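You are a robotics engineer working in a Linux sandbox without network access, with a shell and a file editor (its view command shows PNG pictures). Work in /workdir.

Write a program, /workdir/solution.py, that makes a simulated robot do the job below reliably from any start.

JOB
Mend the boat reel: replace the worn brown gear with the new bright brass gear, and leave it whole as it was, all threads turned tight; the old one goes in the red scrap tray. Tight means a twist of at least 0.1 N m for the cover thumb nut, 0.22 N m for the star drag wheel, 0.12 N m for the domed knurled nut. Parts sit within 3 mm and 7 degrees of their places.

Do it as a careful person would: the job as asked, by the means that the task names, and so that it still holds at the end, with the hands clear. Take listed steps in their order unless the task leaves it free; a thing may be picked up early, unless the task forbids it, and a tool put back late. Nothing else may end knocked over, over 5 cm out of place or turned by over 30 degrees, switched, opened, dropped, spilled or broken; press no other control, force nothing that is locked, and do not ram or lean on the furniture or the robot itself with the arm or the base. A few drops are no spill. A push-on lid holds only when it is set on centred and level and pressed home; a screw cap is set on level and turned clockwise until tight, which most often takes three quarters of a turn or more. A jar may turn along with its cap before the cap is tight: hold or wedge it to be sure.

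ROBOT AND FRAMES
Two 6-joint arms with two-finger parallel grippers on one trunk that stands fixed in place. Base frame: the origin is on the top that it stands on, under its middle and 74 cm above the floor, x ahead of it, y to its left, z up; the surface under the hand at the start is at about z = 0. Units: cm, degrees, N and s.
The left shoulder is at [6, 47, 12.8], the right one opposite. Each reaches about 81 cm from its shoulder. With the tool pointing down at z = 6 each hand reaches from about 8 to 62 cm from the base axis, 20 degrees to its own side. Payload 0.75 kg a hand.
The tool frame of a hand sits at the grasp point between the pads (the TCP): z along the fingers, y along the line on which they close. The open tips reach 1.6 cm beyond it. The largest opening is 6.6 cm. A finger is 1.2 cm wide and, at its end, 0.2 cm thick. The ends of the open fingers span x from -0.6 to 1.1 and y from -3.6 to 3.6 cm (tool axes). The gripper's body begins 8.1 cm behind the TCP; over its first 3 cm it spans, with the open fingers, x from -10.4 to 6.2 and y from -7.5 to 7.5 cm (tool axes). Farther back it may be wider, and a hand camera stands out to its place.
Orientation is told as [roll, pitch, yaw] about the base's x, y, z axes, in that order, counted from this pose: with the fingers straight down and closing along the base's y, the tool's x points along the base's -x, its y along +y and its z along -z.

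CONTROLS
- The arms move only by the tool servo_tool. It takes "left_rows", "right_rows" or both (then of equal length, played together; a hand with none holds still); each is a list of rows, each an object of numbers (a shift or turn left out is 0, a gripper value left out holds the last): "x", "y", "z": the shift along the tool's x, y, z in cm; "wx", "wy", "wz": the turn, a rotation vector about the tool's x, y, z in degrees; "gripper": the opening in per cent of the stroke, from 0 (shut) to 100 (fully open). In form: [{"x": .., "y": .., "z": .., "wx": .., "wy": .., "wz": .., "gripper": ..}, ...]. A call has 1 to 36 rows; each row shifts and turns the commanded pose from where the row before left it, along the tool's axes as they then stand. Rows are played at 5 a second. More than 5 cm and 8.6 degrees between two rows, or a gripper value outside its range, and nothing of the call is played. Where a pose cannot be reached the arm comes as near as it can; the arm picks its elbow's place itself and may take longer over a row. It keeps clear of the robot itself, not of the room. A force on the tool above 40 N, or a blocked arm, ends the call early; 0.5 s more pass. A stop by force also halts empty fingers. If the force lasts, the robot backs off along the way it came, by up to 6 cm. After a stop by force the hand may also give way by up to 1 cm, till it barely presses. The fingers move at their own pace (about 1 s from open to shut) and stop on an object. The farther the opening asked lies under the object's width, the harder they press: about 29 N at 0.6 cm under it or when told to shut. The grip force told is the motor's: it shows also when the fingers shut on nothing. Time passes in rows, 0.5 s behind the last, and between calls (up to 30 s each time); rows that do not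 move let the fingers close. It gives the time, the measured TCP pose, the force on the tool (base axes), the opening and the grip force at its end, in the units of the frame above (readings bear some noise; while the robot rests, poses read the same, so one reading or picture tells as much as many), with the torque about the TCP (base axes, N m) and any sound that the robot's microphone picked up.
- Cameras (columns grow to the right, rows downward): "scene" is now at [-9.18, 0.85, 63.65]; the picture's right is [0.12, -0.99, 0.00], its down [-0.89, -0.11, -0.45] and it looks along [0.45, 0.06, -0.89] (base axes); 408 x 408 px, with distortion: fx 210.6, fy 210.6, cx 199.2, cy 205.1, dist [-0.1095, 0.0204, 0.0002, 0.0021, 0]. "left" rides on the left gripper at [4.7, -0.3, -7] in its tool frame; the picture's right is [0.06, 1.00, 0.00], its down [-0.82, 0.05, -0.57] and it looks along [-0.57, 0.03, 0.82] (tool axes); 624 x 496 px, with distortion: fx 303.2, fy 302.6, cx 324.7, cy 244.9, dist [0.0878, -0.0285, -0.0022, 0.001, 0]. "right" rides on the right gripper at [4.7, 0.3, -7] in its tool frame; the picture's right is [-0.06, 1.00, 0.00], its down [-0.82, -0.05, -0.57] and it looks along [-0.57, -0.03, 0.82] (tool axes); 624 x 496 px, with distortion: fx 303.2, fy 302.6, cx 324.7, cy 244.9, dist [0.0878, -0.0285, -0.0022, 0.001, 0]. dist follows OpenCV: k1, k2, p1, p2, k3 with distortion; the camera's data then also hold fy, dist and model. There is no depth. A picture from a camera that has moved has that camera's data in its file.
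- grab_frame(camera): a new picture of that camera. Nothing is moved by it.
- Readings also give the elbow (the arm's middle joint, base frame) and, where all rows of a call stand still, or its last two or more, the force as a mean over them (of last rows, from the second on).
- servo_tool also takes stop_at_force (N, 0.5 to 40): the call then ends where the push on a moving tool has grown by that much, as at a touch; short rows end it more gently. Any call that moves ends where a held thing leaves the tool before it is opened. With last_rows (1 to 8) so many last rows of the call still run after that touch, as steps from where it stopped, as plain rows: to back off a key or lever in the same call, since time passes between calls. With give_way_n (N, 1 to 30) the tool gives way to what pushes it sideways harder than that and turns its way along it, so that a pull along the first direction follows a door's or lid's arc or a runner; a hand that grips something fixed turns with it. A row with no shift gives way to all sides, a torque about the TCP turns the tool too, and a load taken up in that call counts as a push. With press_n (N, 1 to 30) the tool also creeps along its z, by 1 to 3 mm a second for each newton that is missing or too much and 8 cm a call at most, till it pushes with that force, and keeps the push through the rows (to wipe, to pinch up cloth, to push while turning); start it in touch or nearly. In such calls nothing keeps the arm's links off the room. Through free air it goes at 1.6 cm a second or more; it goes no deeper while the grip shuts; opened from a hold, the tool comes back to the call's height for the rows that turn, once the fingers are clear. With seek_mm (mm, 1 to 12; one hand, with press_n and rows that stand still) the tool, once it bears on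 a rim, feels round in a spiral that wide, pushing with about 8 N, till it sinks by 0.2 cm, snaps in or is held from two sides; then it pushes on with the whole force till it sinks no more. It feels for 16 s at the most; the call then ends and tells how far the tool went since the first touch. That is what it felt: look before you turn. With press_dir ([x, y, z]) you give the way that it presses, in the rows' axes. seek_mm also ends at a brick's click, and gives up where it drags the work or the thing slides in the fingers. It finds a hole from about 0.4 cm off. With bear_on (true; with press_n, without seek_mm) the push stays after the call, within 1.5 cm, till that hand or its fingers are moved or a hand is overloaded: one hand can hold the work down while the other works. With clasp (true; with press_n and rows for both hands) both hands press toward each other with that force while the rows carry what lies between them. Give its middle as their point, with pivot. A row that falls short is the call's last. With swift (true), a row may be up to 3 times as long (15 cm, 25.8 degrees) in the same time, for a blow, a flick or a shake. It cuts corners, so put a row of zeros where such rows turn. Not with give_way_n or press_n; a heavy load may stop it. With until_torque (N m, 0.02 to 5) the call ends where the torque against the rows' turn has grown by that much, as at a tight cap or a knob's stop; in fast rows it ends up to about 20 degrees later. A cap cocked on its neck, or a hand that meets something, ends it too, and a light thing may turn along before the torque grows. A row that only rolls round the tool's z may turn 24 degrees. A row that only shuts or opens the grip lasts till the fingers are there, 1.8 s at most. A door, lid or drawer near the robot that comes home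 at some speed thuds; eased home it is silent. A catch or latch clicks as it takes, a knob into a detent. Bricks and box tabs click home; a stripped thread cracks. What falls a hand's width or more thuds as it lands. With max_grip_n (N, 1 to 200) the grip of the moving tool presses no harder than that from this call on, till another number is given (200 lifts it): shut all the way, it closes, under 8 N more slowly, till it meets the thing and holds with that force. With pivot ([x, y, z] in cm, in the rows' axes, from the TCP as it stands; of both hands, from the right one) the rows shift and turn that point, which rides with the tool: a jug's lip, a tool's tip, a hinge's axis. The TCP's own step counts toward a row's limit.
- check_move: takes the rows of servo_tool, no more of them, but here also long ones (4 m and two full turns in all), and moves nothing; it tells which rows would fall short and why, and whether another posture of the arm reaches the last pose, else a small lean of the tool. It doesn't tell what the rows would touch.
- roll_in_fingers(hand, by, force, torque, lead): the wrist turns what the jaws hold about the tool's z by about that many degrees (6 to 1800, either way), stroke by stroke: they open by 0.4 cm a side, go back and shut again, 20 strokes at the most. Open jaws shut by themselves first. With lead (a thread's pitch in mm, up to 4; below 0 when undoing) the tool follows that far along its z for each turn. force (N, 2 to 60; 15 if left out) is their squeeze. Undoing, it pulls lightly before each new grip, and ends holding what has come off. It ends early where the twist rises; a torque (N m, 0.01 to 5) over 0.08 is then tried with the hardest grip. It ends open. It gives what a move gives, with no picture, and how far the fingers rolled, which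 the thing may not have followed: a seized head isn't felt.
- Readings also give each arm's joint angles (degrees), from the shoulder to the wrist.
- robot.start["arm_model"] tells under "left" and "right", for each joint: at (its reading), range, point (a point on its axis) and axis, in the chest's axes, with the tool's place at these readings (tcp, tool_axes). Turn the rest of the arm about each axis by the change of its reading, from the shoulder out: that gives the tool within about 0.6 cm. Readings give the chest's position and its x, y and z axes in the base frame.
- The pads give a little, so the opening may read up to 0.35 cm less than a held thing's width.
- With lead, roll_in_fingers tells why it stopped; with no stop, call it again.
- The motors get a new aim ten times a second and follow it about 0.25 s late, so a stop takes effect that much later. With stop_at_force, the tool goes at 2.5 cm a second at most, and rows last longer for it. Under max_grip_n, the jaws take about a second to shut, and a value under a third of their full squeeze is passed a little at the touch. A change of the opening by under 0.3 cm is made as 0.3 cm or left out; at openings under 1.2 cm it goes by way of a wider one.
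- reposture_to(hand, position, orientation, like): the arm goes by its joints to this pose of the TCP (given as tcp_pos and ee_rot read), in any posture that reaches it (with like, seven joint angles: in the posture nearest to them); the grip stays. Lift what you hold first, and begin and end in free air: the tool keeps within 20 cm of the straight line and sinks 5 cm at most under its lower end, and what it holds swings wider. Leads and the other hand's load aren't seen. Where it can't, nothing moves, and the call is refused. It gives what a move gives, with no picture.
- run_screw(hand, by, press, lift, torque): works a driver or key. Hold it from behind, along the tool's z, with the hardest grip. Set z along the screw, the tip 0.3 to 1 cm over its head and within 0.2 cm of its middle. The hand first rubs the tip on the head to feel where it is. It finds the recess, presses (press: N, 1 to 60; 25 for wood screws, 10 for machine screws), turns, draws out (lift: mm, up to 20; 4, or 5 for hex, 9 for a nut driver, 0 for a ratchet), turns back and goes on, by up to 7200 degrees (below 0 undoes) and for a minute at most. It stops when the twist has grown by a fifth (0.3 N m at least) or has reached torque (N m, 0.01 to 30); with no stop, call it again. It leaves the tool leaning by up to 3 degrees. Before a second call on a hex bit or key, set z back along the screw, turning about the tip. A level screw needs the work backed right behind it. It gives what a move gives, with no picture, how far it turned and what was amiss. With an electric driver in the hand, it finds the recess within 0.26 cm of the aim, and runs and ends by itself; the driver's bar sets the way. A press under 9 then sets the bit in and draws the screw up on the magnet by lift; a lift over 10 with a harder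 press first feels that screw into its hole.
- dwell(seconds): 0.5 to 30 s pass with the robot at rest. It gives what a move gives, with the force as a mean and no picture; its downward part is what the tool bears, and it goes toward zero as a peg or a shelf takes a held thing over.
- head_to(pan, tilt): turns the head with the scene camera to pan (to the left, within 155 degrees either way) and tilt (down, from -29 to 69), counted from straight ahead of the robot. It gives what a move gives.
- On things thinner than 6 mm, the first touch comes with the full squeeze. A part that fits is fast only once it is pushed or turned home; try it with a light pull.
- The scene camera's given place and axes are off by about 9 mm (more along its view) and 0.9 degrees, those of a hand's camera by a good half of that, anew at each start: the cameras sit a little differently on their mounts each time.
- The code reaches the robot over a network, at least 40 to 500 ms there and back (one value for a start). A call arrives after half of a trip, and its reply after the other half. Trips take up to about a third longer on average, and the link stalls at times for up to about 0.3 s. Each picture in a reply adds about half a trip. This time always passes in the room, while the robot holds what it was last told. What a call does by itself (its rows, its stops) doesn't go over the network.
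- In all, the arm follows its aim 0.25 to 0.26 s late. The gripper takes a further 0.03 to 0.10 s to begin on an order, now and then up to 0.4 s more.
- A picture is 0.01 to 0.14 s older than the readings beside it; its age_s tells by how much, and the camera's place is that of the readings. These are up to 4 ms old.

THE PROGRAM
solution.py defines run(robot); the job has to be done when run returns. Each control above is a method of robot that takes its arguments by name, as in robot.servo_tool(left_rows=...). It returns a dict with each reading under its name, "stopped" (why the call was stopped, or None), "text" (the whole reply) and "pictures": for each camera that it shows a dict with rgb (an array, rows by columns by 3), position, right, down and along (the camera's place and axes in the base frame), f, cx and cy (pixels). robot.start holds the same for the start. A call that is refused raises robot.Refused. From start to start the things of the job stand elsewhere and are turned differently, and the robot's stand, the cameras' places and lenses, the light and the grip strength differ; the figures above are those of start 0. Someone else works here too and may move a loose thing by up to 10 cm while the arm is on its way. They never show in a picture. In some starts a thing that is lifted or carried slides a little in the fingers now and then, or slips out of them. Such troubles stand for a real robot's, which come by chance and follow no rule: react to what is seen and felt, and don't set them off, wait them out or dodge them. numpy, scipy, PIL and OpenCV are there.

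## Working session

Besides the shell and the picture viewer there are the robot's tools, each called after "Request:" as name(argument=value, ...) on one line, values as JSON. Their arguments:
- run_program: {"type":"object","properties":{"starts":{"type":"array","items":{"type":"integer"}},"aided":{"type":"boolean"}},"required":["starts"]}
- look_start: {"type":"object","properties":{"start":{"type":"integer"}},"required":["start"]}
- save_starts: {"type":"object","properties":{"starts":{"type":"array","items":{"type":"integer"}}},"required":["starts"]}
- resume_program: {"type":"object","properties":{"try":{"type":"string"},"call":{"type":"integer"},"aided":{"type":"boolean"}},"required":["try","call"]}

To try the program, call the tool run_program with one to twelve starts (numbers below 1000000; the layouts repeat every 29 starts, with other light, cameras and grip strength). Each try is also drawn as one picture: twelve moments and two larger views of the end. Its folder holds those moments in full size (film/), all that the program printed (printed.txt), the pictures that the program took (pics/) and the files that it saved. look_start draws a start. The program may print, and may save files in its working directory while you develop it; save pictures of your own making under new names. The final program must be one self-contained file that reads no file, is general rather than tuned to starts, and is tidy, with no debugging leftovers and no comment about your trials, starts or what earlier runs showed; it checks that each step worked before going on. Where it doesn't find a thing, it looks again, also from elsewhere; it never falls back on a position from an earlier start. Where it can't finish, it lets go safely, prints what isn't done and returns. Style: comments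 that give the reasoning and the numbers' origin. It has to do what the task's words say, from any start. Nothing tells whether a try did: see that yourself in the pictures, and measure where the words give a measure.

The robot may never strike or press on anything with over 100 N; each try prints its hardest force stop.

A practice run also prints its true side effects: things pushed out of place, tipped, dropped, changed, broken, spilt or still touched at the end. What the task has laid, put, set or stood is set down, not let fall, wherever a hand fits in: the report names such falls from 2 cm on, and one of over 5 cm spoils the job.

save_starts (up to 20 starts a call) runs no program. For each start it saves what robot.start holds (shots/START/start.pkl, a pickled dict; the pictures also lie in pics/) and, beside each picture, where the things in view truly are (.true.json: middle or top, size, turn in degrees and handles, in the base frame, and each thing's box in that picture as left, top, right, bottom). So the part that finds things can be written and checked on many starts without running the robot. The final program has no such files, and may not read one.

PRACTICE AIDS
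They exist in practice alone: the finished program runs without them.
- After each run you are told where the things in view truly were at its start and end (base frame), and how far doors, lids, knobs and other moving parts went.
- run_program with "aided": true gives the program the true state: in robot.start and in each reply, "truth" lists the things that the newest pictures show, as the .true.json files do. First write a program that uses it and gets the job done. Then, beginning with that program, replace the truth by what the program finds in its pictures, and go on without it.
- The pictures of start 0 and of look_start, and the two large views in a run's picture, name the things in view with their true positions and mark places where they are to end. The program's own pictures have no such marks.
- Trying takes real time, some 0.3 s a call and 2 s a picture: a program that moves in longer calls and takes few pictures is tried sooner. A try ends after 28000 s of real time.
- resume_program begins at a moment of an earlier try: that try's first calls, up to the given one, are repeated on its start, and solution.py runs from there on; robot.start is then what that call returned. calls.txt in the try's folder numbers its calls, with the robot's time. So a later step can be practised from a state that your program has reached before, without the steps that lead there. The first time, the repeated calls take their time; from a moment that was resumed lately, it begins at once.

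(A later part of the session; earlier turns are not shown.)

View /workdir/m.png

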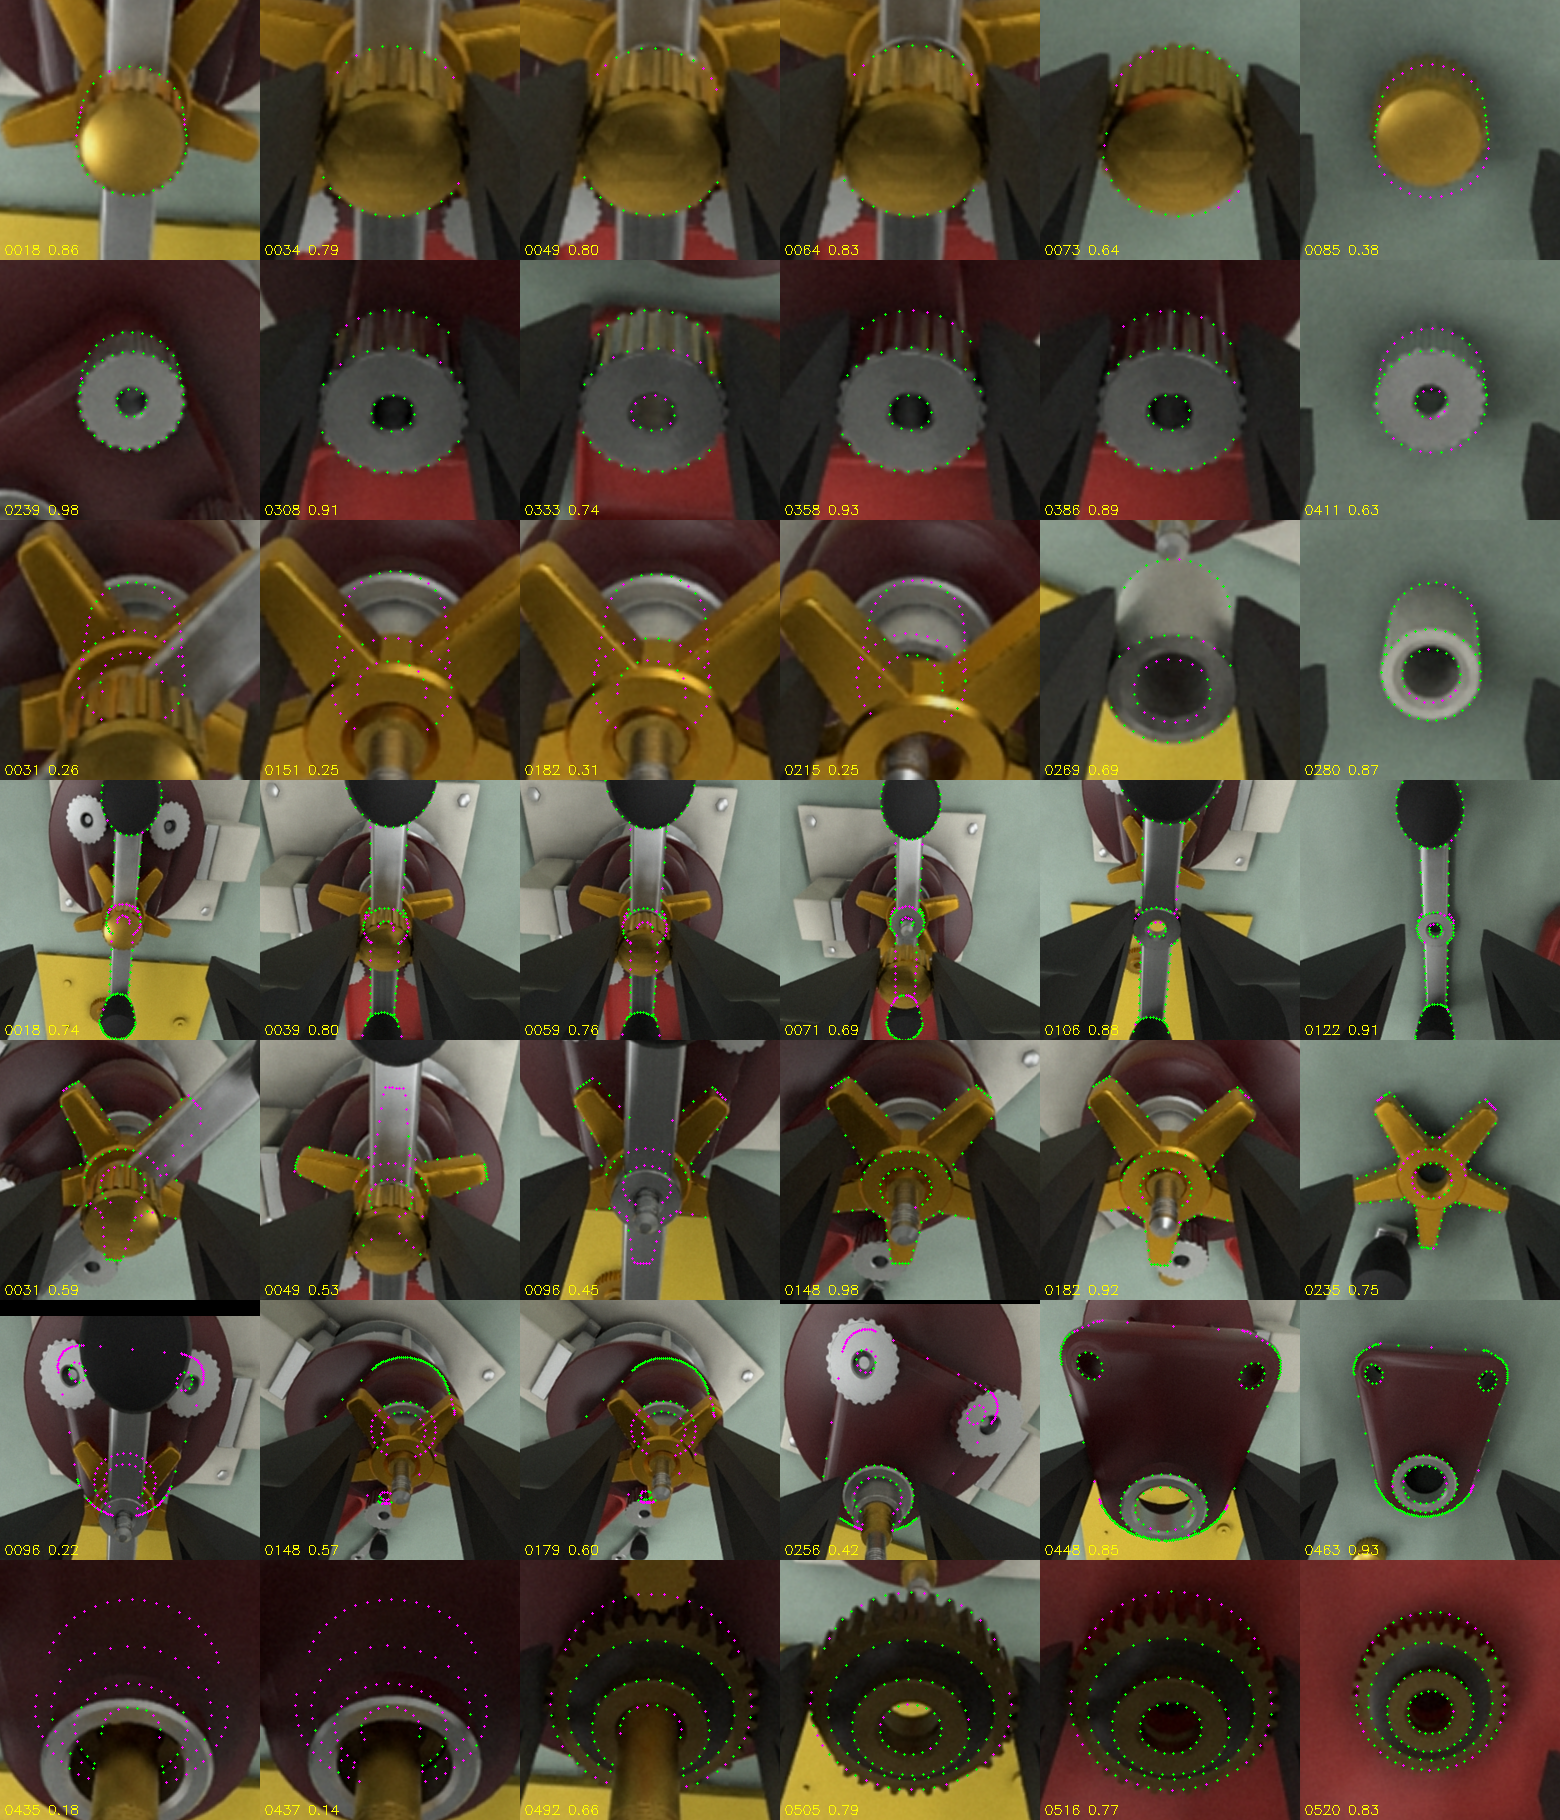

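```bash
cd /workdir && ls && ls src dev runs && cat src/a_geom.py src/b_arm.py
```

```text
dev
m.png
m2.png
mk.sh
pics
runs
shots
solution.py
src
start0
summ.py
dev:
ba.py
ba0.py
base0.py
base1.py
crop.py
e1.py
e2.py
e3.py
e4.py
e5.py
e6.py
edge0.py
embed.py
fing.py
hooks.py
kin0.py
lib.py
m1.py
m2.py
mont.py
plot.py
poses.pkl
reel0.py
vis0.py
x0.py
x1.py
x2.py
x3.py
x4.py
x5.py
x6.py
x7.py

runs:
003_start2
004_start0
005_start0
006_start0
007_start0
007_start3
007_start6
008_start2
008_start3
008_start4
008_start6
009_start3
010_start3
011_start3
012_start3
013_start3
014_start3
014_start6
015_start3
016_start3
017_start3
018_start3
019_start3
020_start3
021_start3
022_start3
023_start3

src:
a_geom.py
b_arm.py
c_vision.py
d_models.py
e_eye.py
import cv2
import numpy as np
from scipy.optimize import least_squares
from scipy.spatial.transform import Rotation

# ----------------------------------------------------------------------------
# Poses: 4 x 4 matrices, lengths in cm
# ----------------------------------------------------------------------------

FINGERS_DOWN = np.diag([-1.0, 1.0, -1.0])


def unit(v):
    return v / (np.linalg.norm(v, axis=-1, keepdims=True) + 1e-12)


def rot(vector):
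    return cv2.Rodrigues(np.asarray(vector, float))[0]


def rotvec(matrix):
    return Rotation.from_matrix(matrix[:3, :3]).as_rotvec()


def pose(place=(0, 0, 0), axes=np.eye(3)):
    m = np.eye(4)
    m[:3, :3], m[:3, 3] = axes, place
    return m


def inv(m):
    return pose(-m[:3, :3].T @ m[:3, 3], m[:3, :3].T)


def apply(m, points):
    return np.asarray(points, float) @ m[:3, :3].T + m[:3, 3]


def from_six(six):
    return pose(six[:3], rot(six[3:]))


def to_six(m):
    return np.r_[m[:3, 3], rotvec(m)]


def upright(place=(0, 0, 0), yaw=0.0):
    return pose(place, rot([0, 0, np.radians(yaw)]))


def hand_down(place, yaw=0.0):
    return upright(place, yaw) @ pose(axes=FINGERS_DOWN)


def raised(m, by):
    return pose((0, 0, by)) @ m


def yaw_of(m):
    """Heading of the y axis, which an upright part and a downward hand share."""
    return np.degrees(np.arctan2(-m[0, 1], m[1, 1]))


def lean_of(m):
    return np.degrees(np.arccos(np.clip(m[2, 2], -1, 1)))


def wrap(angle, period=360.0):
    return (angle + period / 2) % period - period / 2


def nearest_rotation(matrix):
    u, _, vt = np.linalg.svd(matrix)
    return u @ vt


# ----------------------------------------------------------------------------
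# One arm: kinematics, moves and the fight against joint friction
# ----------------------------------------------------------------------------

STROKE = 6.6                    # largest opening
JOINTS = [0, 1, 3, 4, 5, 6]     # the third of the seven readings is a dummy
WRIST = np.eye(6)[5]
WRIST_RANGE = 170.0             # of 175 degrees either way
# A joint starts to move only when its command leads it by half of this (measured with
# small steps to and fro; the lower figures, so that a correction never overshoots).
DEAD_BAND = np.radians([0.3, 1.7, 0.4, 0.25, 0.1, 0.1])


class Trouble(Exception):
    """A step did not work."""


class Arm:
    """All poses are those of the arm's model with its joint offsets corrected."""

    def __init__(self, robot, side):
        self.robot, self.side = robot, side
        self.sign = 1 if side == "left" else -1
        self.reply = robot.start
        model = robot.start["arm_model"][side]
        self.zero = np.radians(model["at"])[JOINTS]
        self.limits = np.radians(model["range"])[JOINTS]
        self.points = np.array(model["point"])[JOINTS]
        self.axes = unit(np.array(model["axis"])[JOINTS])
        self.tool = pose(model["tcp"], nearest_rotation(np.array(model["tool_axes"]).T))
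        self.chest = pose(robot.start["chest position"])
        self.shoulder = apply(self.chest, self.points[1])
        self.offsets = np.zeros(6)
        self.take(robot.start)
        self.aim = self.joints.copy()
        self.pushed = np.zeros(6)

    def read(self, name):
        return np.array(self.reply[f"{self.side}_{name}"])

    @property
    def pose(self):
        return self.forward(self.joints + self.offsets)

    @property
    def width(self):
        return float(self.read("gripper_width"))

    def take(self, reply):
        """Keep a reply. The pose is told more finely than the joints, so solve for these."""
        self.reply = reply
        turn = Rotation.from_euler("xyz", self.read("ee_rot"), degrees=True).as_matrix()
        told = pose(self.read("tcp_pos"), turn @ FINGERS_DOWN)
        self.joints = self.solve(told, np.radians(self.read("joint angles"))[JOINTS])

    def forward(self, joints, jacobian=False):
        m, axes, points = self.chest, [], []
        for axis, point, angle in zip(self.axes, self.points, joints - self.zero):
            axes.append(m[:3, :3] @ axis)
            points.append(apply(m, point))
            turn = rot(axis * angle)
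            m = m @ pose(point - turn @ point, turn)
        m = m @ self.tool
        if jacobian:
            return m, np.hstack([np.cross(axes, m[:3, 3] - np.array(points)), axes]).T
        return m

    def solve(self, goal, joints):
        """Damped inverse kinematics; a radian counts as the hand's length, 20 cm."""
        joints = joints.copy()
        for _ in range(40):
            m, jac = self.forward(joints, True)
            jac[3:] *= 20
            miss = np.r_[goal[:3, 3] - m[:3, 3], 20 * rotvec(goal @ inv(m))]
            if np.abs(miss).max() < 1e-3:
                break
            step = np.linalg.solve(jac.T @ jac + 0.05 * np.eye(6), jac.T @ miss)
            joints += step * min(1, 0.4 / np.abs(step).max())
        return joints

    def joints_for(self, goal):
        """Start from the first posture, swung toward the goal, so that the elbow stays up."""
        seed, here = self.zero.copy(), self.forward(self.zero)
        seed[0] += self.axes[0, 2] * np.radians(self.natural_yaw(goal[:3, 3]) - self.natural_yaw(here[:3, 3]))
        seed[5] += np.radians(wrap(yaw_of(goal) - yaw_of(self.forward(seed))))
        return self.solve(goal, seed) - self.offsets

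    def natural_yaw(self, place):
        """The hand's yaw there when the wrist is in the middle of its range."""
        away = np.asarray(place)[:2] - self.shoulder[:2]
        return np.degrees(np.arctan2(away[1], away[0]))

    def play(self, path, opening=None, **options):
        """Play a list of commanded joint positions; tells why it was stopped, if it was."""
        for first in range(0, len(path), 36):
            rows, before, last = [], self.joints, self.forward(self.aim)
            for joints in path[first:first + 36]:
                step = to_six(inv(last) @ self.forward(joints))
                step[3:] = np.degrees(step[3:])
                rows.append(dict(zip(("x", "y", "z", "wx", "wy", "wz"), map(float, step))))
                change = joints - self.aim
                self.pushed = np.clip(self.pushed + change, -DEAD_BAND / 2, DEAD_BAND / 2)
                self.aim, last = joints, self.forward(joints)
            if opening is not None:
                rows[0]["gripper"] = float(np.clip(100 * opening / STROKE, 0, 100))
            self.take(self.robot.servo_tool(**{f"{self.side}_rows": rows}, **options))
            stopped = self.reply["stopped"] or ("out of reach" if "out of reach" in self.reply["text"] else None)
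            if stopped or "press_n" in options:
                self.forget_aim()
            if stopped:
                return stopped
        return None

    def forget_aim(self):
        self.aim, self.pushed = self.joints.copy(), np.zeros(6)

    def path_to(self, *goals, step=2.5, turn=5.0):
        """Commands that take the joints along straight lines through the goals.

        A joint that has to turn back gets the slack of its dead band added."""
        path, joints, aim, pushed = [], self.joints, self.aim, self.pushed
        for goal in goals:
            # The wrist goes the way round that its range allows, and big rolls come first.
            spin = wrap(self.joints_for(goal)[5], 2 * np.pi) - joints[5]
            stops = []
            if abs(spin) > np.radians(30):
                count = int(abs(spin) / np.radians(23)) + 1
                stops = [joints + WRIST * spin * k / count for k in range(1, count + 1)]
            at = stops[-1] if stops else joints
            start = self.forward(at + self.offsets)
            shift, swing = goal[:3, 3] - start[:3, 3], rotvec(inv(start) @ goal)
            count = int(max(np.linalg.norm(shift) / step, np.degrees(np.linalg.norm(swing)) / turn)) + 1
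            for share in np.arange(1, count + 1) / count:
                between = pose(start[:3, 3] + share * shift, start[:3, :3] @ rot(share * swing))
                at = self.solve(between, at + self.offsets) - self.offsets
                stops.append(at)
            for stop in stops:
                lead = np.clip(pushed + 4 * (stop - joints), -DEAD_BAND / 2, DEAD_BAND / 2)
                joints, aim, pushed = stop, aim + stop - joints + lead - pushed, lead
                path.append(aim)
        return path

    def move(self, *goals, step=2.5, **options):
        return self.play(self.path_to(*goals, step=step), **options)

    def spin(self, degrees, step=23.0, **options):
        """Turn the wrist joint alone (positive undoes); friction locks all the others."""
        now = np.degrees(self.aim[5])
        degrees = np.clip(now + degrees, -WRIST_RANGE, WRIST_RANGE) - now
        count = int(abs(degrees) / step) + 1
        return self.play([self.aim + WRIST * np.radians(degrees) * k / count for k in range(1, count + 1)], **options)

    def relax(self, opening=None, **options):
        """Centre the commands in the dead bands, so that nothing drives the arm on."""
        return self.play([self.aim - self.pushed], opening, **options)

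    def grip(self, opening, **options):
        return self.play([self.aim], opening, **options)
```

```bash
cd /workdir && cat src/c_vision.py src/d_models.py src/e_eye.py
```

```text
# ----------------------------------------------------------------------------
# Seeing: outlines of simple solids are fitted to the edges in a picture
# ----------------------------------------------------------------------------

def circle(radius, middle=(0, 0), corners=32):
    angles = np.arange(corners) * 2 * np.pi / corners
    return np.c_[np.cos(angles), np.sin(angles)] * radius / np.cos(np.pi / corners) ** 0.5 + middle


def box(x0, x1, y0, y1):
    return np.array([[x0, y0], [x1, y0], [x1, y1], [x0, y1]], float)


class Solid:
    """A convex body between two level outlines, with sample points along its edges.

    `edges` names those worth looking for: b(ottom), t(op), s(ides). Small letters count
    where the edge is part of the silhouette, capitals also where it is a crease."""

    def __init__(self, stuff, z0, z1, low, high=None, edges="bts", per_side=1, per_upright=3, hole=None):
        count = len(low)
        a = np.c_[low, np.full(count, z0)]
        b = np.c_[low if high is None else high, np.full(count, z1)]
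        next_a, next_b = np.roll(a, -1, 0), np.roll(b, -1, 0)
        sides, up = unit(np.cross(next_a - a + next_b - b, b - a)), np.tile([0, 0, 1.0], (count, 1))
        self.stuff = stuff
        self.normals = np.vstack([sides, [0, 0, 1], [0, 0, -1]])
        self.reach = np.r_[(sides * a).sum(1), z1, -z0]
        rows = [np.zeros((0, 13))]     # point, direction, the two faces' normals, crease flag
        for key, p, q, one, other, n in (("b", a, next_a, sides, -up, per_side),
                                         ("t", b, next_b, sides, up, per_side),
                                         ("s", a, b, sides, np.roll(sides, 1, 0), per_upright)):
            if key in edges.lower():
                rows += [np.c_[p + t * (q - p), unit(q - p), one, other, np.full(count, key.upper() in edges)]
                         for t in (np.arange(n) + 0.5) / n]
        if hole is not None:
            p = np.c_[hole, np.full(len(hole), z1)]
            q, up = np.roll(p, -1, 0), np.tile([0, 0, 1.0], (len(p), 1))
            rows.append(np.c_[(p + q) / 2, unit(q - p), up, up, np.ones(len(p))])
        self.samples = np.vstack(rows)

    def moved(self, m):
        new = object.__new__(Solid)
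        new.stuff, new.normals = self.stuff, self.normals @ m[:3, :3].T
        new.reach = self.reach + new.normals @ m[:3, 3]
        turned = (self.samples[:, :12].reshape(-1, 3) @ m[:3, :3].T).reshape(-1, 12)
        new.samples = np.c_[turned[:, :3] + m[:3, 3], turned[:, 3:], self.samples[:, 12]]
        return new

    def entry(self, eye, rays, shrink=0.0):
        """How far along each ray the body begins (infinite for a miss)."""
        slope = rays @ self.normals.T
        at = (self.reach - shrink - self.normals @ eye) / np.where(np.abs(slope) < 1e-9, 1e-9, slope)
        enter, leave = np.where(slope < 0, at, -1e9).max(1), np.where(slope >= 0, at, 1e9).min(1)
        return np.where((enter < leave) & (leave > 0), enter, np.inf)


def placed(solids, m):
    return [solid.moved(m) for solid in solids]


class View:
    """One picture, with its lens and the channels in which edges are sought."""

    def __init__(self, picture):
        self.focal = np.array([picture["f"], picture.get("fy", picture["f"])])
        self.centre = np.array([picture["cx"], picture["cy"]])
        self.bend = np.array(picture.get("dist", np.zeros(5)), float)
        self.told = pose(picture["position"], nearest_rotation(
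            np.c_[picture["right"], picture["down"], picture["along"]]))
        self.rgb = cv2.GaussianBlur(np.asarray(picture["rgb"], np.float32), (0, 0), 0.7)
        self.size = np.array(self.rgb.shape[1::-1])
        r, g, b = self.rgb.transpose(2, 0, 1)
        # These two ratios ignore shadows; only the green bench has a negative redness.
        self.redness, self.yellowness = (r - g) / (r + g + 20), (g - b) / (g + b + 20)
        # Scaled so that a slope of 1 a pixel stands clear of the grain in every channel.
        self.channels = np.dstack([2.5 * np.sqrt(g + 10), 0.6 * (r - g), 0.25 * (g - b), 200 * self.redness])
        self.maps = None

    def pixel(self, points):
        depth = np.maximum(points[..., 2], 0.3)
        x, y = np.clip(points[..., 0] / depth, -1.5, 1.5), np.clip(points[..., 1] / depth, -1.3, 1.3)
        (k1, k2, p1, p2, _), r2 = self.bend, x * x + y * y
        gain = 1 + r2 * (k1 + k2 * r2)
        return self.centre + self.focal * np.stack([x * gain + 2 * p1 * x * y + p2 * (r2 + 2 * x * x),
                                                    y * gain + p1 * (r2 + 2 * y * y) + 2 * p2 * x * y], -1)

    def ray(self, pixels):
        pixels = np.array(pixels, float)
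        rays = np.concatenate([(pixels - self.centre) / self.focal, np.ones_like(pixels[..., :1])], -1)
        for _ in range(12):
            rays[..., :2] += (pixels - self.pixel(rays)) / self.focal
        return rays

    def shows(self, pixels, margin=4):
        return ((pixels > margin) & (pixels < self.size - 1 - margin)).all(-1)

    def slopes(self, pixels, normals, radius):
        """The channels' slopes across each edge point, at every half pixel within the radius."""
        steps = np.arange(-radius - 1.5, radius + 1.51, 0.5)
        across = pixels[:, None] + steps[:, None] * normals[:, None]
        along = (normals[:, ::-1] * [1, -1])[:, None]
        values = sum(lookup(self.channels, across + k * along) for k in (-1, 0, 1)) / 3
        return steps[2:-2], (values[:, 4:] - values[:, :-4]) / 2

    def edge_maps(self):
        """For eight directions: is there an edge of that direction within two pixels?"""
        if self.maps is None:
            dy, dx = np.gradient(cv2.GaussianBlur(self.channels, (0, 0), 1.0), axis=(0, 1))
            weight = np.float32([1, 1, 1, 0.3])
            xx, xy, yy = (dx * dx) @ weight, (dx * dy) @ weight, (dy * dy) @ weight
            self.maps = []
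            for angle in np.arange(8) * np.pi / 8:
                c, s = float(np.cos(angle)), float(np.sin(angle))
                along = np.abs(c * c * xx + 2 * c * s * xy + s * s * yy)
                edge = np.clip((np.sqrt(np.abs(xx + yy - along)) - 2 * np.sqrt(along)) / 1.5, 0, 1)
                self.maps.append(cv2.GaussianBlur(cv2.dilate(edge, np.ones((3, 3))), (0, 0), 1.5))
        return self.maps


def lookup(image, pixels):
    pixels = pixels.astype(np.float32)
    return cv2.remap(image, pixels[..., 0], pixels[..., 1], cv2.INTER_LINEAR, borderMode=cv2.BORDER_REPLICATE)


def best_peak(steps, strength, merit):
    """Place (to a fraction of a pixel) and height of each row's best local maximum."""
    peaks = np.zeros_like(strength)
    peaks[:, 1:-1] = (strength[:, 1:-1] >= strength[:, :-2]) & (strength[:, 1:-1] > strength[:, 2:])
    best, rows = np.clip((peaks * merit).argmax(1), 1, len(steps) - 2), np.arange(len(strength))
    a, b, c = (strength[rows, best + k] for k in (-1, 0, 1))
    return steps[best] + 0.25 * np.clip((a - c) / (a - 2 * b + c - 1e-6), -1, 1), b * peaks[rows, best]


class Outline:
    """The edge points of some solids that a camera can see; m takes them to its frame.

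    `screens` are other solids, in the camera's frame, that may hide them."""

    def __init__(self, view, m, solids, screens):
        self.view = view
        table = np.vstack([solid.samples for solid in solids])
        stuff = np.concatenate([np.full(len(solid.samples), solid.stuff) for solid in solids])
        eye, seen = inv(m)[:3, 3], apply(m, table[:, :3])
        rays = table[:, :3] - eye
        one, other = (table[:, 6:9] * rays).sum(1) < 0, (table[:, 9:12] * rays).sum(1) < 0
        rim = one != other
        use = np.flatnonzero((rim | one & (table[:, 12] > 0)) & view.shows(view.pixel(seen)) & (seen[:, 2] > 1))
        rays = rays[use]
        out = unit(np.cross(rays, table[use, 3:6]))
        out *= np.sign((out * (table[use, 6:9] + table[use, 9:12])).sum(1))[:, None]
        bodies = list(solids) + placed(screens, inv(m))
        # An edge with the same stuff just beyond it (2.5 pixels out) does not show.
        beside = rays + out * np.linalg.norm(rays, axis=1)[:, None] * 2.5 / view.focal[0]
        hits = np.array([body.entry(eye, beside) for body in bodies])
        backdrop = np.where(np.isfinite(hits.min(0)), np.array([b.stuff for b in bodies])[hits.argmin(0)], "")
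        keep = np.min([body.entry(eye, rays, 0.02) for body in bodies], 0) > 1
        keep &= ~rim[use] | (backdrop != stuff[use])
        self.index = use[keep]
        self.points, self.stuff = table[self.index, :3], stuff[self.index]
        self.along = unit(np.cross(rays[keep], out[keep]))

    def drawn(self, m):
        """Pixels and outward normals."""
        pixels = self.view.pixel(apply(m, self.points))
        along = unit(self.view.pixel(apply(m, self.points + 0.01 * self.along)) - pixels)
        return pixels, along[:, ::-1] * [1, -1]

    def matches(self, m, radius):
        """The nearest clear edge to each point, its normal and a weight."""
        pixels, normals = self.drawn(m)
        steps, slopes = self.view.slopes(pixels, normals, radius)
        # The cream stand differs from the bench by hue alone, and a shadow runs beside it.
        strength = np.where((self.stuff == "cream")[:, None], np.maximum(-slopes[..., 3], 0),
                            np.linalg.norm(slopes[..., :3], axis=2))
        merit = np.minimum(strength, 6) * np.exp(-(steps / radius) ** 2)
        shift, height = best_peak(steps, strength, merit)
        return pixels + shift[:, None] * normals, normals, np.clip(height - 0.6, 0, 1)


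def slide(view, m, solids, screens, radius):
    """Slide the outline over the picture; gives the pose that fits best and its score."""
    pixels, normals = Outline(view, m, solids, screens).drawn(m)
    if len(pixels) < 12:
        return m, 0.0
    maps = [np.pad(edge_map, radius) for edge_map in view.edge_maps()]
    kinds = np.round(np.arctan2(normals[:, 0], -normals[:, 1]) * 8 / np.pi).astype(int) % 8
    span = 2 * radius + 1
    score = sum(maps[k][y:y + span, x:x + span] for (x, y), k in zip(np.round(pixels).astype(int), kinds))
    y, x = np.unravel_index(score.argmax(), score.shape)
    before, after = unit(view.ray(pixels.mean(0) + np.array([[0, 0], [x - radius, y - radius]])))
    return pose(axes=rot(np.cross(before, after))) @ m, score.max() / (len(pixels) + 10)


class Fit:
    """Refines the pose m of some solids in the camera's frame, by robust least squares.

    `expected` is the pose known beforehand, `doubt` its spread along and about the solids'
    own axes (cm, degrees). `quality` is the share of the outline that lies on an edge."""

    def __init__(self, view, m, solids, screens, expected, doubt, radii=(7, 5, 3, 2, 2)):
        prior = np.diag(np.r_[doubt[:3], np.radians(doubt[3:])] ** -2.0)
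        self.m, self.quality, self.firmness = m, 0.0, prior
        for radius in radii:
            self.outline = outline = Outline(view, m, solids, screens)
            if len(outline.points) < 12:
                self.quality = 0.0
                return
            targets, normals, weight = outline.matches(m, radius)
            for _ in range(4):
                pixels = view.pixel(apply(m, outline.points))
                miss = ((pixels - targets) * normals).sum(1)
                jac = 1e4 * np.stack([((view.pixel(apply(m @ from_six(1e-4 * axis), outline.points)) - pixels)
                                       * normals).sum(1) for axis in np.eye(6)], 1)
                # Neighbouring points share their errors, so each counts a quarter.
                trust = 0.25 * weight / (1 + (miss / (0.35 * radius)) ** 2) ** 2
                self.firmness = jac.T @ (trust[:, None] * jac) + prior
                pull = jac.T @ (trust * miss) + prior @ to_six(inv(expected) @ m)
                m = m @ from_six(-np.linalg.solve(self.firmness, pull))
            self.good = (weight > 0.3) & (np.abs(miss) < 1.2)
            self.m, self.quality = m, float(self.good.mean())


# The straight edges of a finger's silhouette, in the tool's frame with y counted from the
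# jaw (triangulated from pictures at several openings): ends, and the stretch that is used.
FINGER_EDGES = [((1.94, 2.159, -3.25), (1.0, 0.126, 1.35), np.linspace(0.2, 0.94, 16)),
                ((0.945, -0.053, 1.35), (0.045, -0.053, 1.35), np.linspace(0.2, 0.8, 5)),
                ((0.045, -0.055, 1.35), (-1.98, 0.516, -4.25), np.linspace(0.05, 0.85, 20))]


def finger_solids(opening):
    """The fingers and their carriers, a little oversize, for what they hide."""
    solids = []
    for side in (1, -1):
        def cut(x0, x1, y0, y1):
            return box(x0, x1, *sorted([side * (opening / 2 + y0), side * (opening / 2 + y1)]))
        solids += [Solid("black", -4.25, 1.45, cut(-2.2, 2.2, 0.42, 2.7), cut(-0.05, 1.1, -0.12, 0.25), ""),
                   Solid("black", -6.3, -4.15, cut(-2.6, 3.1, 0.45, 4), cut(-2.2, 2.8, 0.45, 4), "")]
    return solids


def finger_outline(view, mount, opening):
    """Points of both fingers' edges in the camera's frame, and their outward normals."""
    points = np.vstack([np.add(a, t[:, None] * np.subtract(b, a)) for a, b, t in FINGER_EDGES])
    along = np.vstack([np.tile(unit(np.subtract(b, a)), (len(t), 1)) for a, b, t in FINGER_EDGES])
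    points, mirror = points + [0, opening / 2, 0], np.array([1, -1, 1])
    points, along = np.vstack([points * mirror, points]), np.vstack([along * mirror, -along])
    seen = apply(inv(mount), points)
    along = unit(view.pixel(apply(inv(mount), points + 0.01 * along)) - view.pixel(seen))
    return seen, along[:, ::-1] * [1, -1]


def find_mount(views, openings, mount):
    """The camera's true pose on the hand, from the black fingers at several openings."""
    ticks = np.arange(-1.8, 1.81, 0.2)     # over three times the stated error of the mount
    grid = np.stack(np.meshgrid(ticks, ticks, ticks), -1).reshape(-1, 3)
    for shifts, gap in ((grid, 9), (grid / 5, 3)):
        score = 0
        for view, opening in zip(views, openings):
            points, normals = finger_outline(view, mount, opening)
            pixels = view.pixel(points - (shifts @ mount[:3, :3])[:, None])
            light = np.log(cv2.GaussianBlur(view.rgb.max(2), (0, 0), gap / 2.5) + 20)
            score += (lookup(light, pixels + gap * normals) - lookup(light, pixels - gap * normals)).sum(1)
        mount = pose(shifts[score.argmax()]) @ mount
    for radius in (8, 4, 3):
        found = []
        for view, opening in zip(views, openings):
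            points, normals = finger_outline(view, mount, opening)
            pixels = view.pixel(points)
            steps, slopes = view.slopes(pixels, normals, radius)
            rise = slopes[..., 0] * lookup(view.channels[..., 0], pixels[:, None] + steps[:, None] * normals[:, None])
            shift, height = best_peak(steps, rise, rise)
            found.append((pixels + shift[:, None] * normals, normals, (height > 15) & view.shows(pixels, 6)))

        def misses(x):     # the camera's pose, then the error of each opening (0.5 mm or so)
            parts = [((view.pixel(finger_outline(view, mount @ from_six(x[:6]), opening + slack)[0]) - targets)
                      * normals).sum(1)[usable]
                     for view, opening, slack, (targets, normals, usable) in zip(views, openings, x[6:], found)]
            return np.concatenate(parts + [np.repeat(x[6:], 40) * 4])

        best = least_squares(misses, np.zeros(6 + len(views)), loss="cauchy", f_scale=radius / 5)
        mount = mount @ from_six(best.x[:6])
    return mount, float(np.mean(np.abs(best.fun) < 1))


def stand_solids():
    return [Solid("cream", 0, 1.15, box(-6.22, 9.29, -4.34, 9.36), edges="bt", per_side=20),
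            Solid("cream", 1.15, 8.2, box(5.5, 8.41, 0.92, 4.1), edges="ts", per_side=6, per_upright=6),
            Solid("steel", 1.15, 7.94, circle(4.85, (0, 2.51), 16), edges=""),
            Solid("maroon", 7.94, 8.4, circle(4.94, (0, 2.51), 96), edges="bt")]
def nut_solids(): return [Solid("steel",0,1.4,circle(1.0),hole=circle(.29,corners=10))]
def dome_solids(): return [Solid("gold",0,1.26,circle(1.02))]
def handle_solids():
    S=[Solid("steel",.24,.52,box(-.59,.59,-5.84,5.84),edges="bt",per_side=24)]
    for y in(5.14,-5.14): S+=[Solid("black",1.08,2.81,circle(.79,(0,y)),circle(1.05,(0,y))),Solid("black",2.81,3.3,circle(1.05,(0,y)),circle(.85,(0,y)),"ts")]
    return S
def star_solids():
    arm=Solid("gold",.1,.86,np.array([[.7,-.56],[2.88,-.28],[2.88,.28],[.7,.56]]),edges="bt",per_side=6)
    return [arm.moved(upright(yaw=72*k-90)) for k in range(5)]
def cover_solids(): return [Solid("maroon",0,2.2,np.array([[-2.3,0],[-1.6,-1.7],[0,-2.3],[1.6,-1.7],[2.3,0],[2.9,4.9],[-2.9,4.9]]),edges="")]
PARTS=dict(dome=(dome_solids(),pose([0,0,14.5])),handle=(handle_solids(),pose([0,0,13.9])),star=(star_solids(),pose([0,0,12.7])),cover=(cover_solids(),pose([0,0,8.4])),nut0=(nut_solids(),pose([-2.1,4.13,10.6])),nut1=(nut_solids(),pose([2.1,4.13,10.6])))
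class Hand(Arm):
    """An arm with its camera."""

    def __init__(self, robot, side):
        super().__init__(robot, side)
        self.mount = None
        self.sightings = []

    def look(self):
        view = View(self.robot.grab_frame(camera=self.side)["pictures"][self.side])
        if self.mount is None:
            self.mount = inv(self.pose) @ view.told
        view.place = self.pose @ self.mount
        view.fingers = placed(finger_solids(self.width), inv(self.mount))
        return view

    def calibrate_camera(self):
        views, openings = [], []
        for opening in (1.6, 3.2, 4.8, STROKE):
            self.grip(opening)
            views.append(self.look())
            openings.append(self.width)
        self.mount, quality = find_mount(views, openings, self.mount)
        return quality

    def calibrate_joints(self, reel):
        """Joint offsets (and the reel's place) that explain all sightings of the level reel."""
        def misses(x):
            parts = [x[:6] / np.radians(1.5)]
            for joints, m, firmness in self.sightings:
                miss = to_six(inv(upright([x[6], x[7], 0], x[8])) @ self.forward(joints + x[:6]) @ self.mount @ m)
                # What offsets cannot explain (play, sag) comes to 0.7 mm and 0.15 degrees.
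                spread = np.linalg.inv(firmness) + np.diag(np.r_[[0.07] * 3, np.radians([0.15] * 3)] ** 2)
                parts.append(np.linalg.solve(np.linalg.cholesky(spread), miss))
            return np.concatenate(parts)
        x = least_squares(misses, np.r_[self.offsets, reel[:2, 3], yaw_of(reel)], loss="soft_l1", f_scale=2).x
        self.offsets = x[:6]
        return upright([x[6], x[7], 0], x[8])
```

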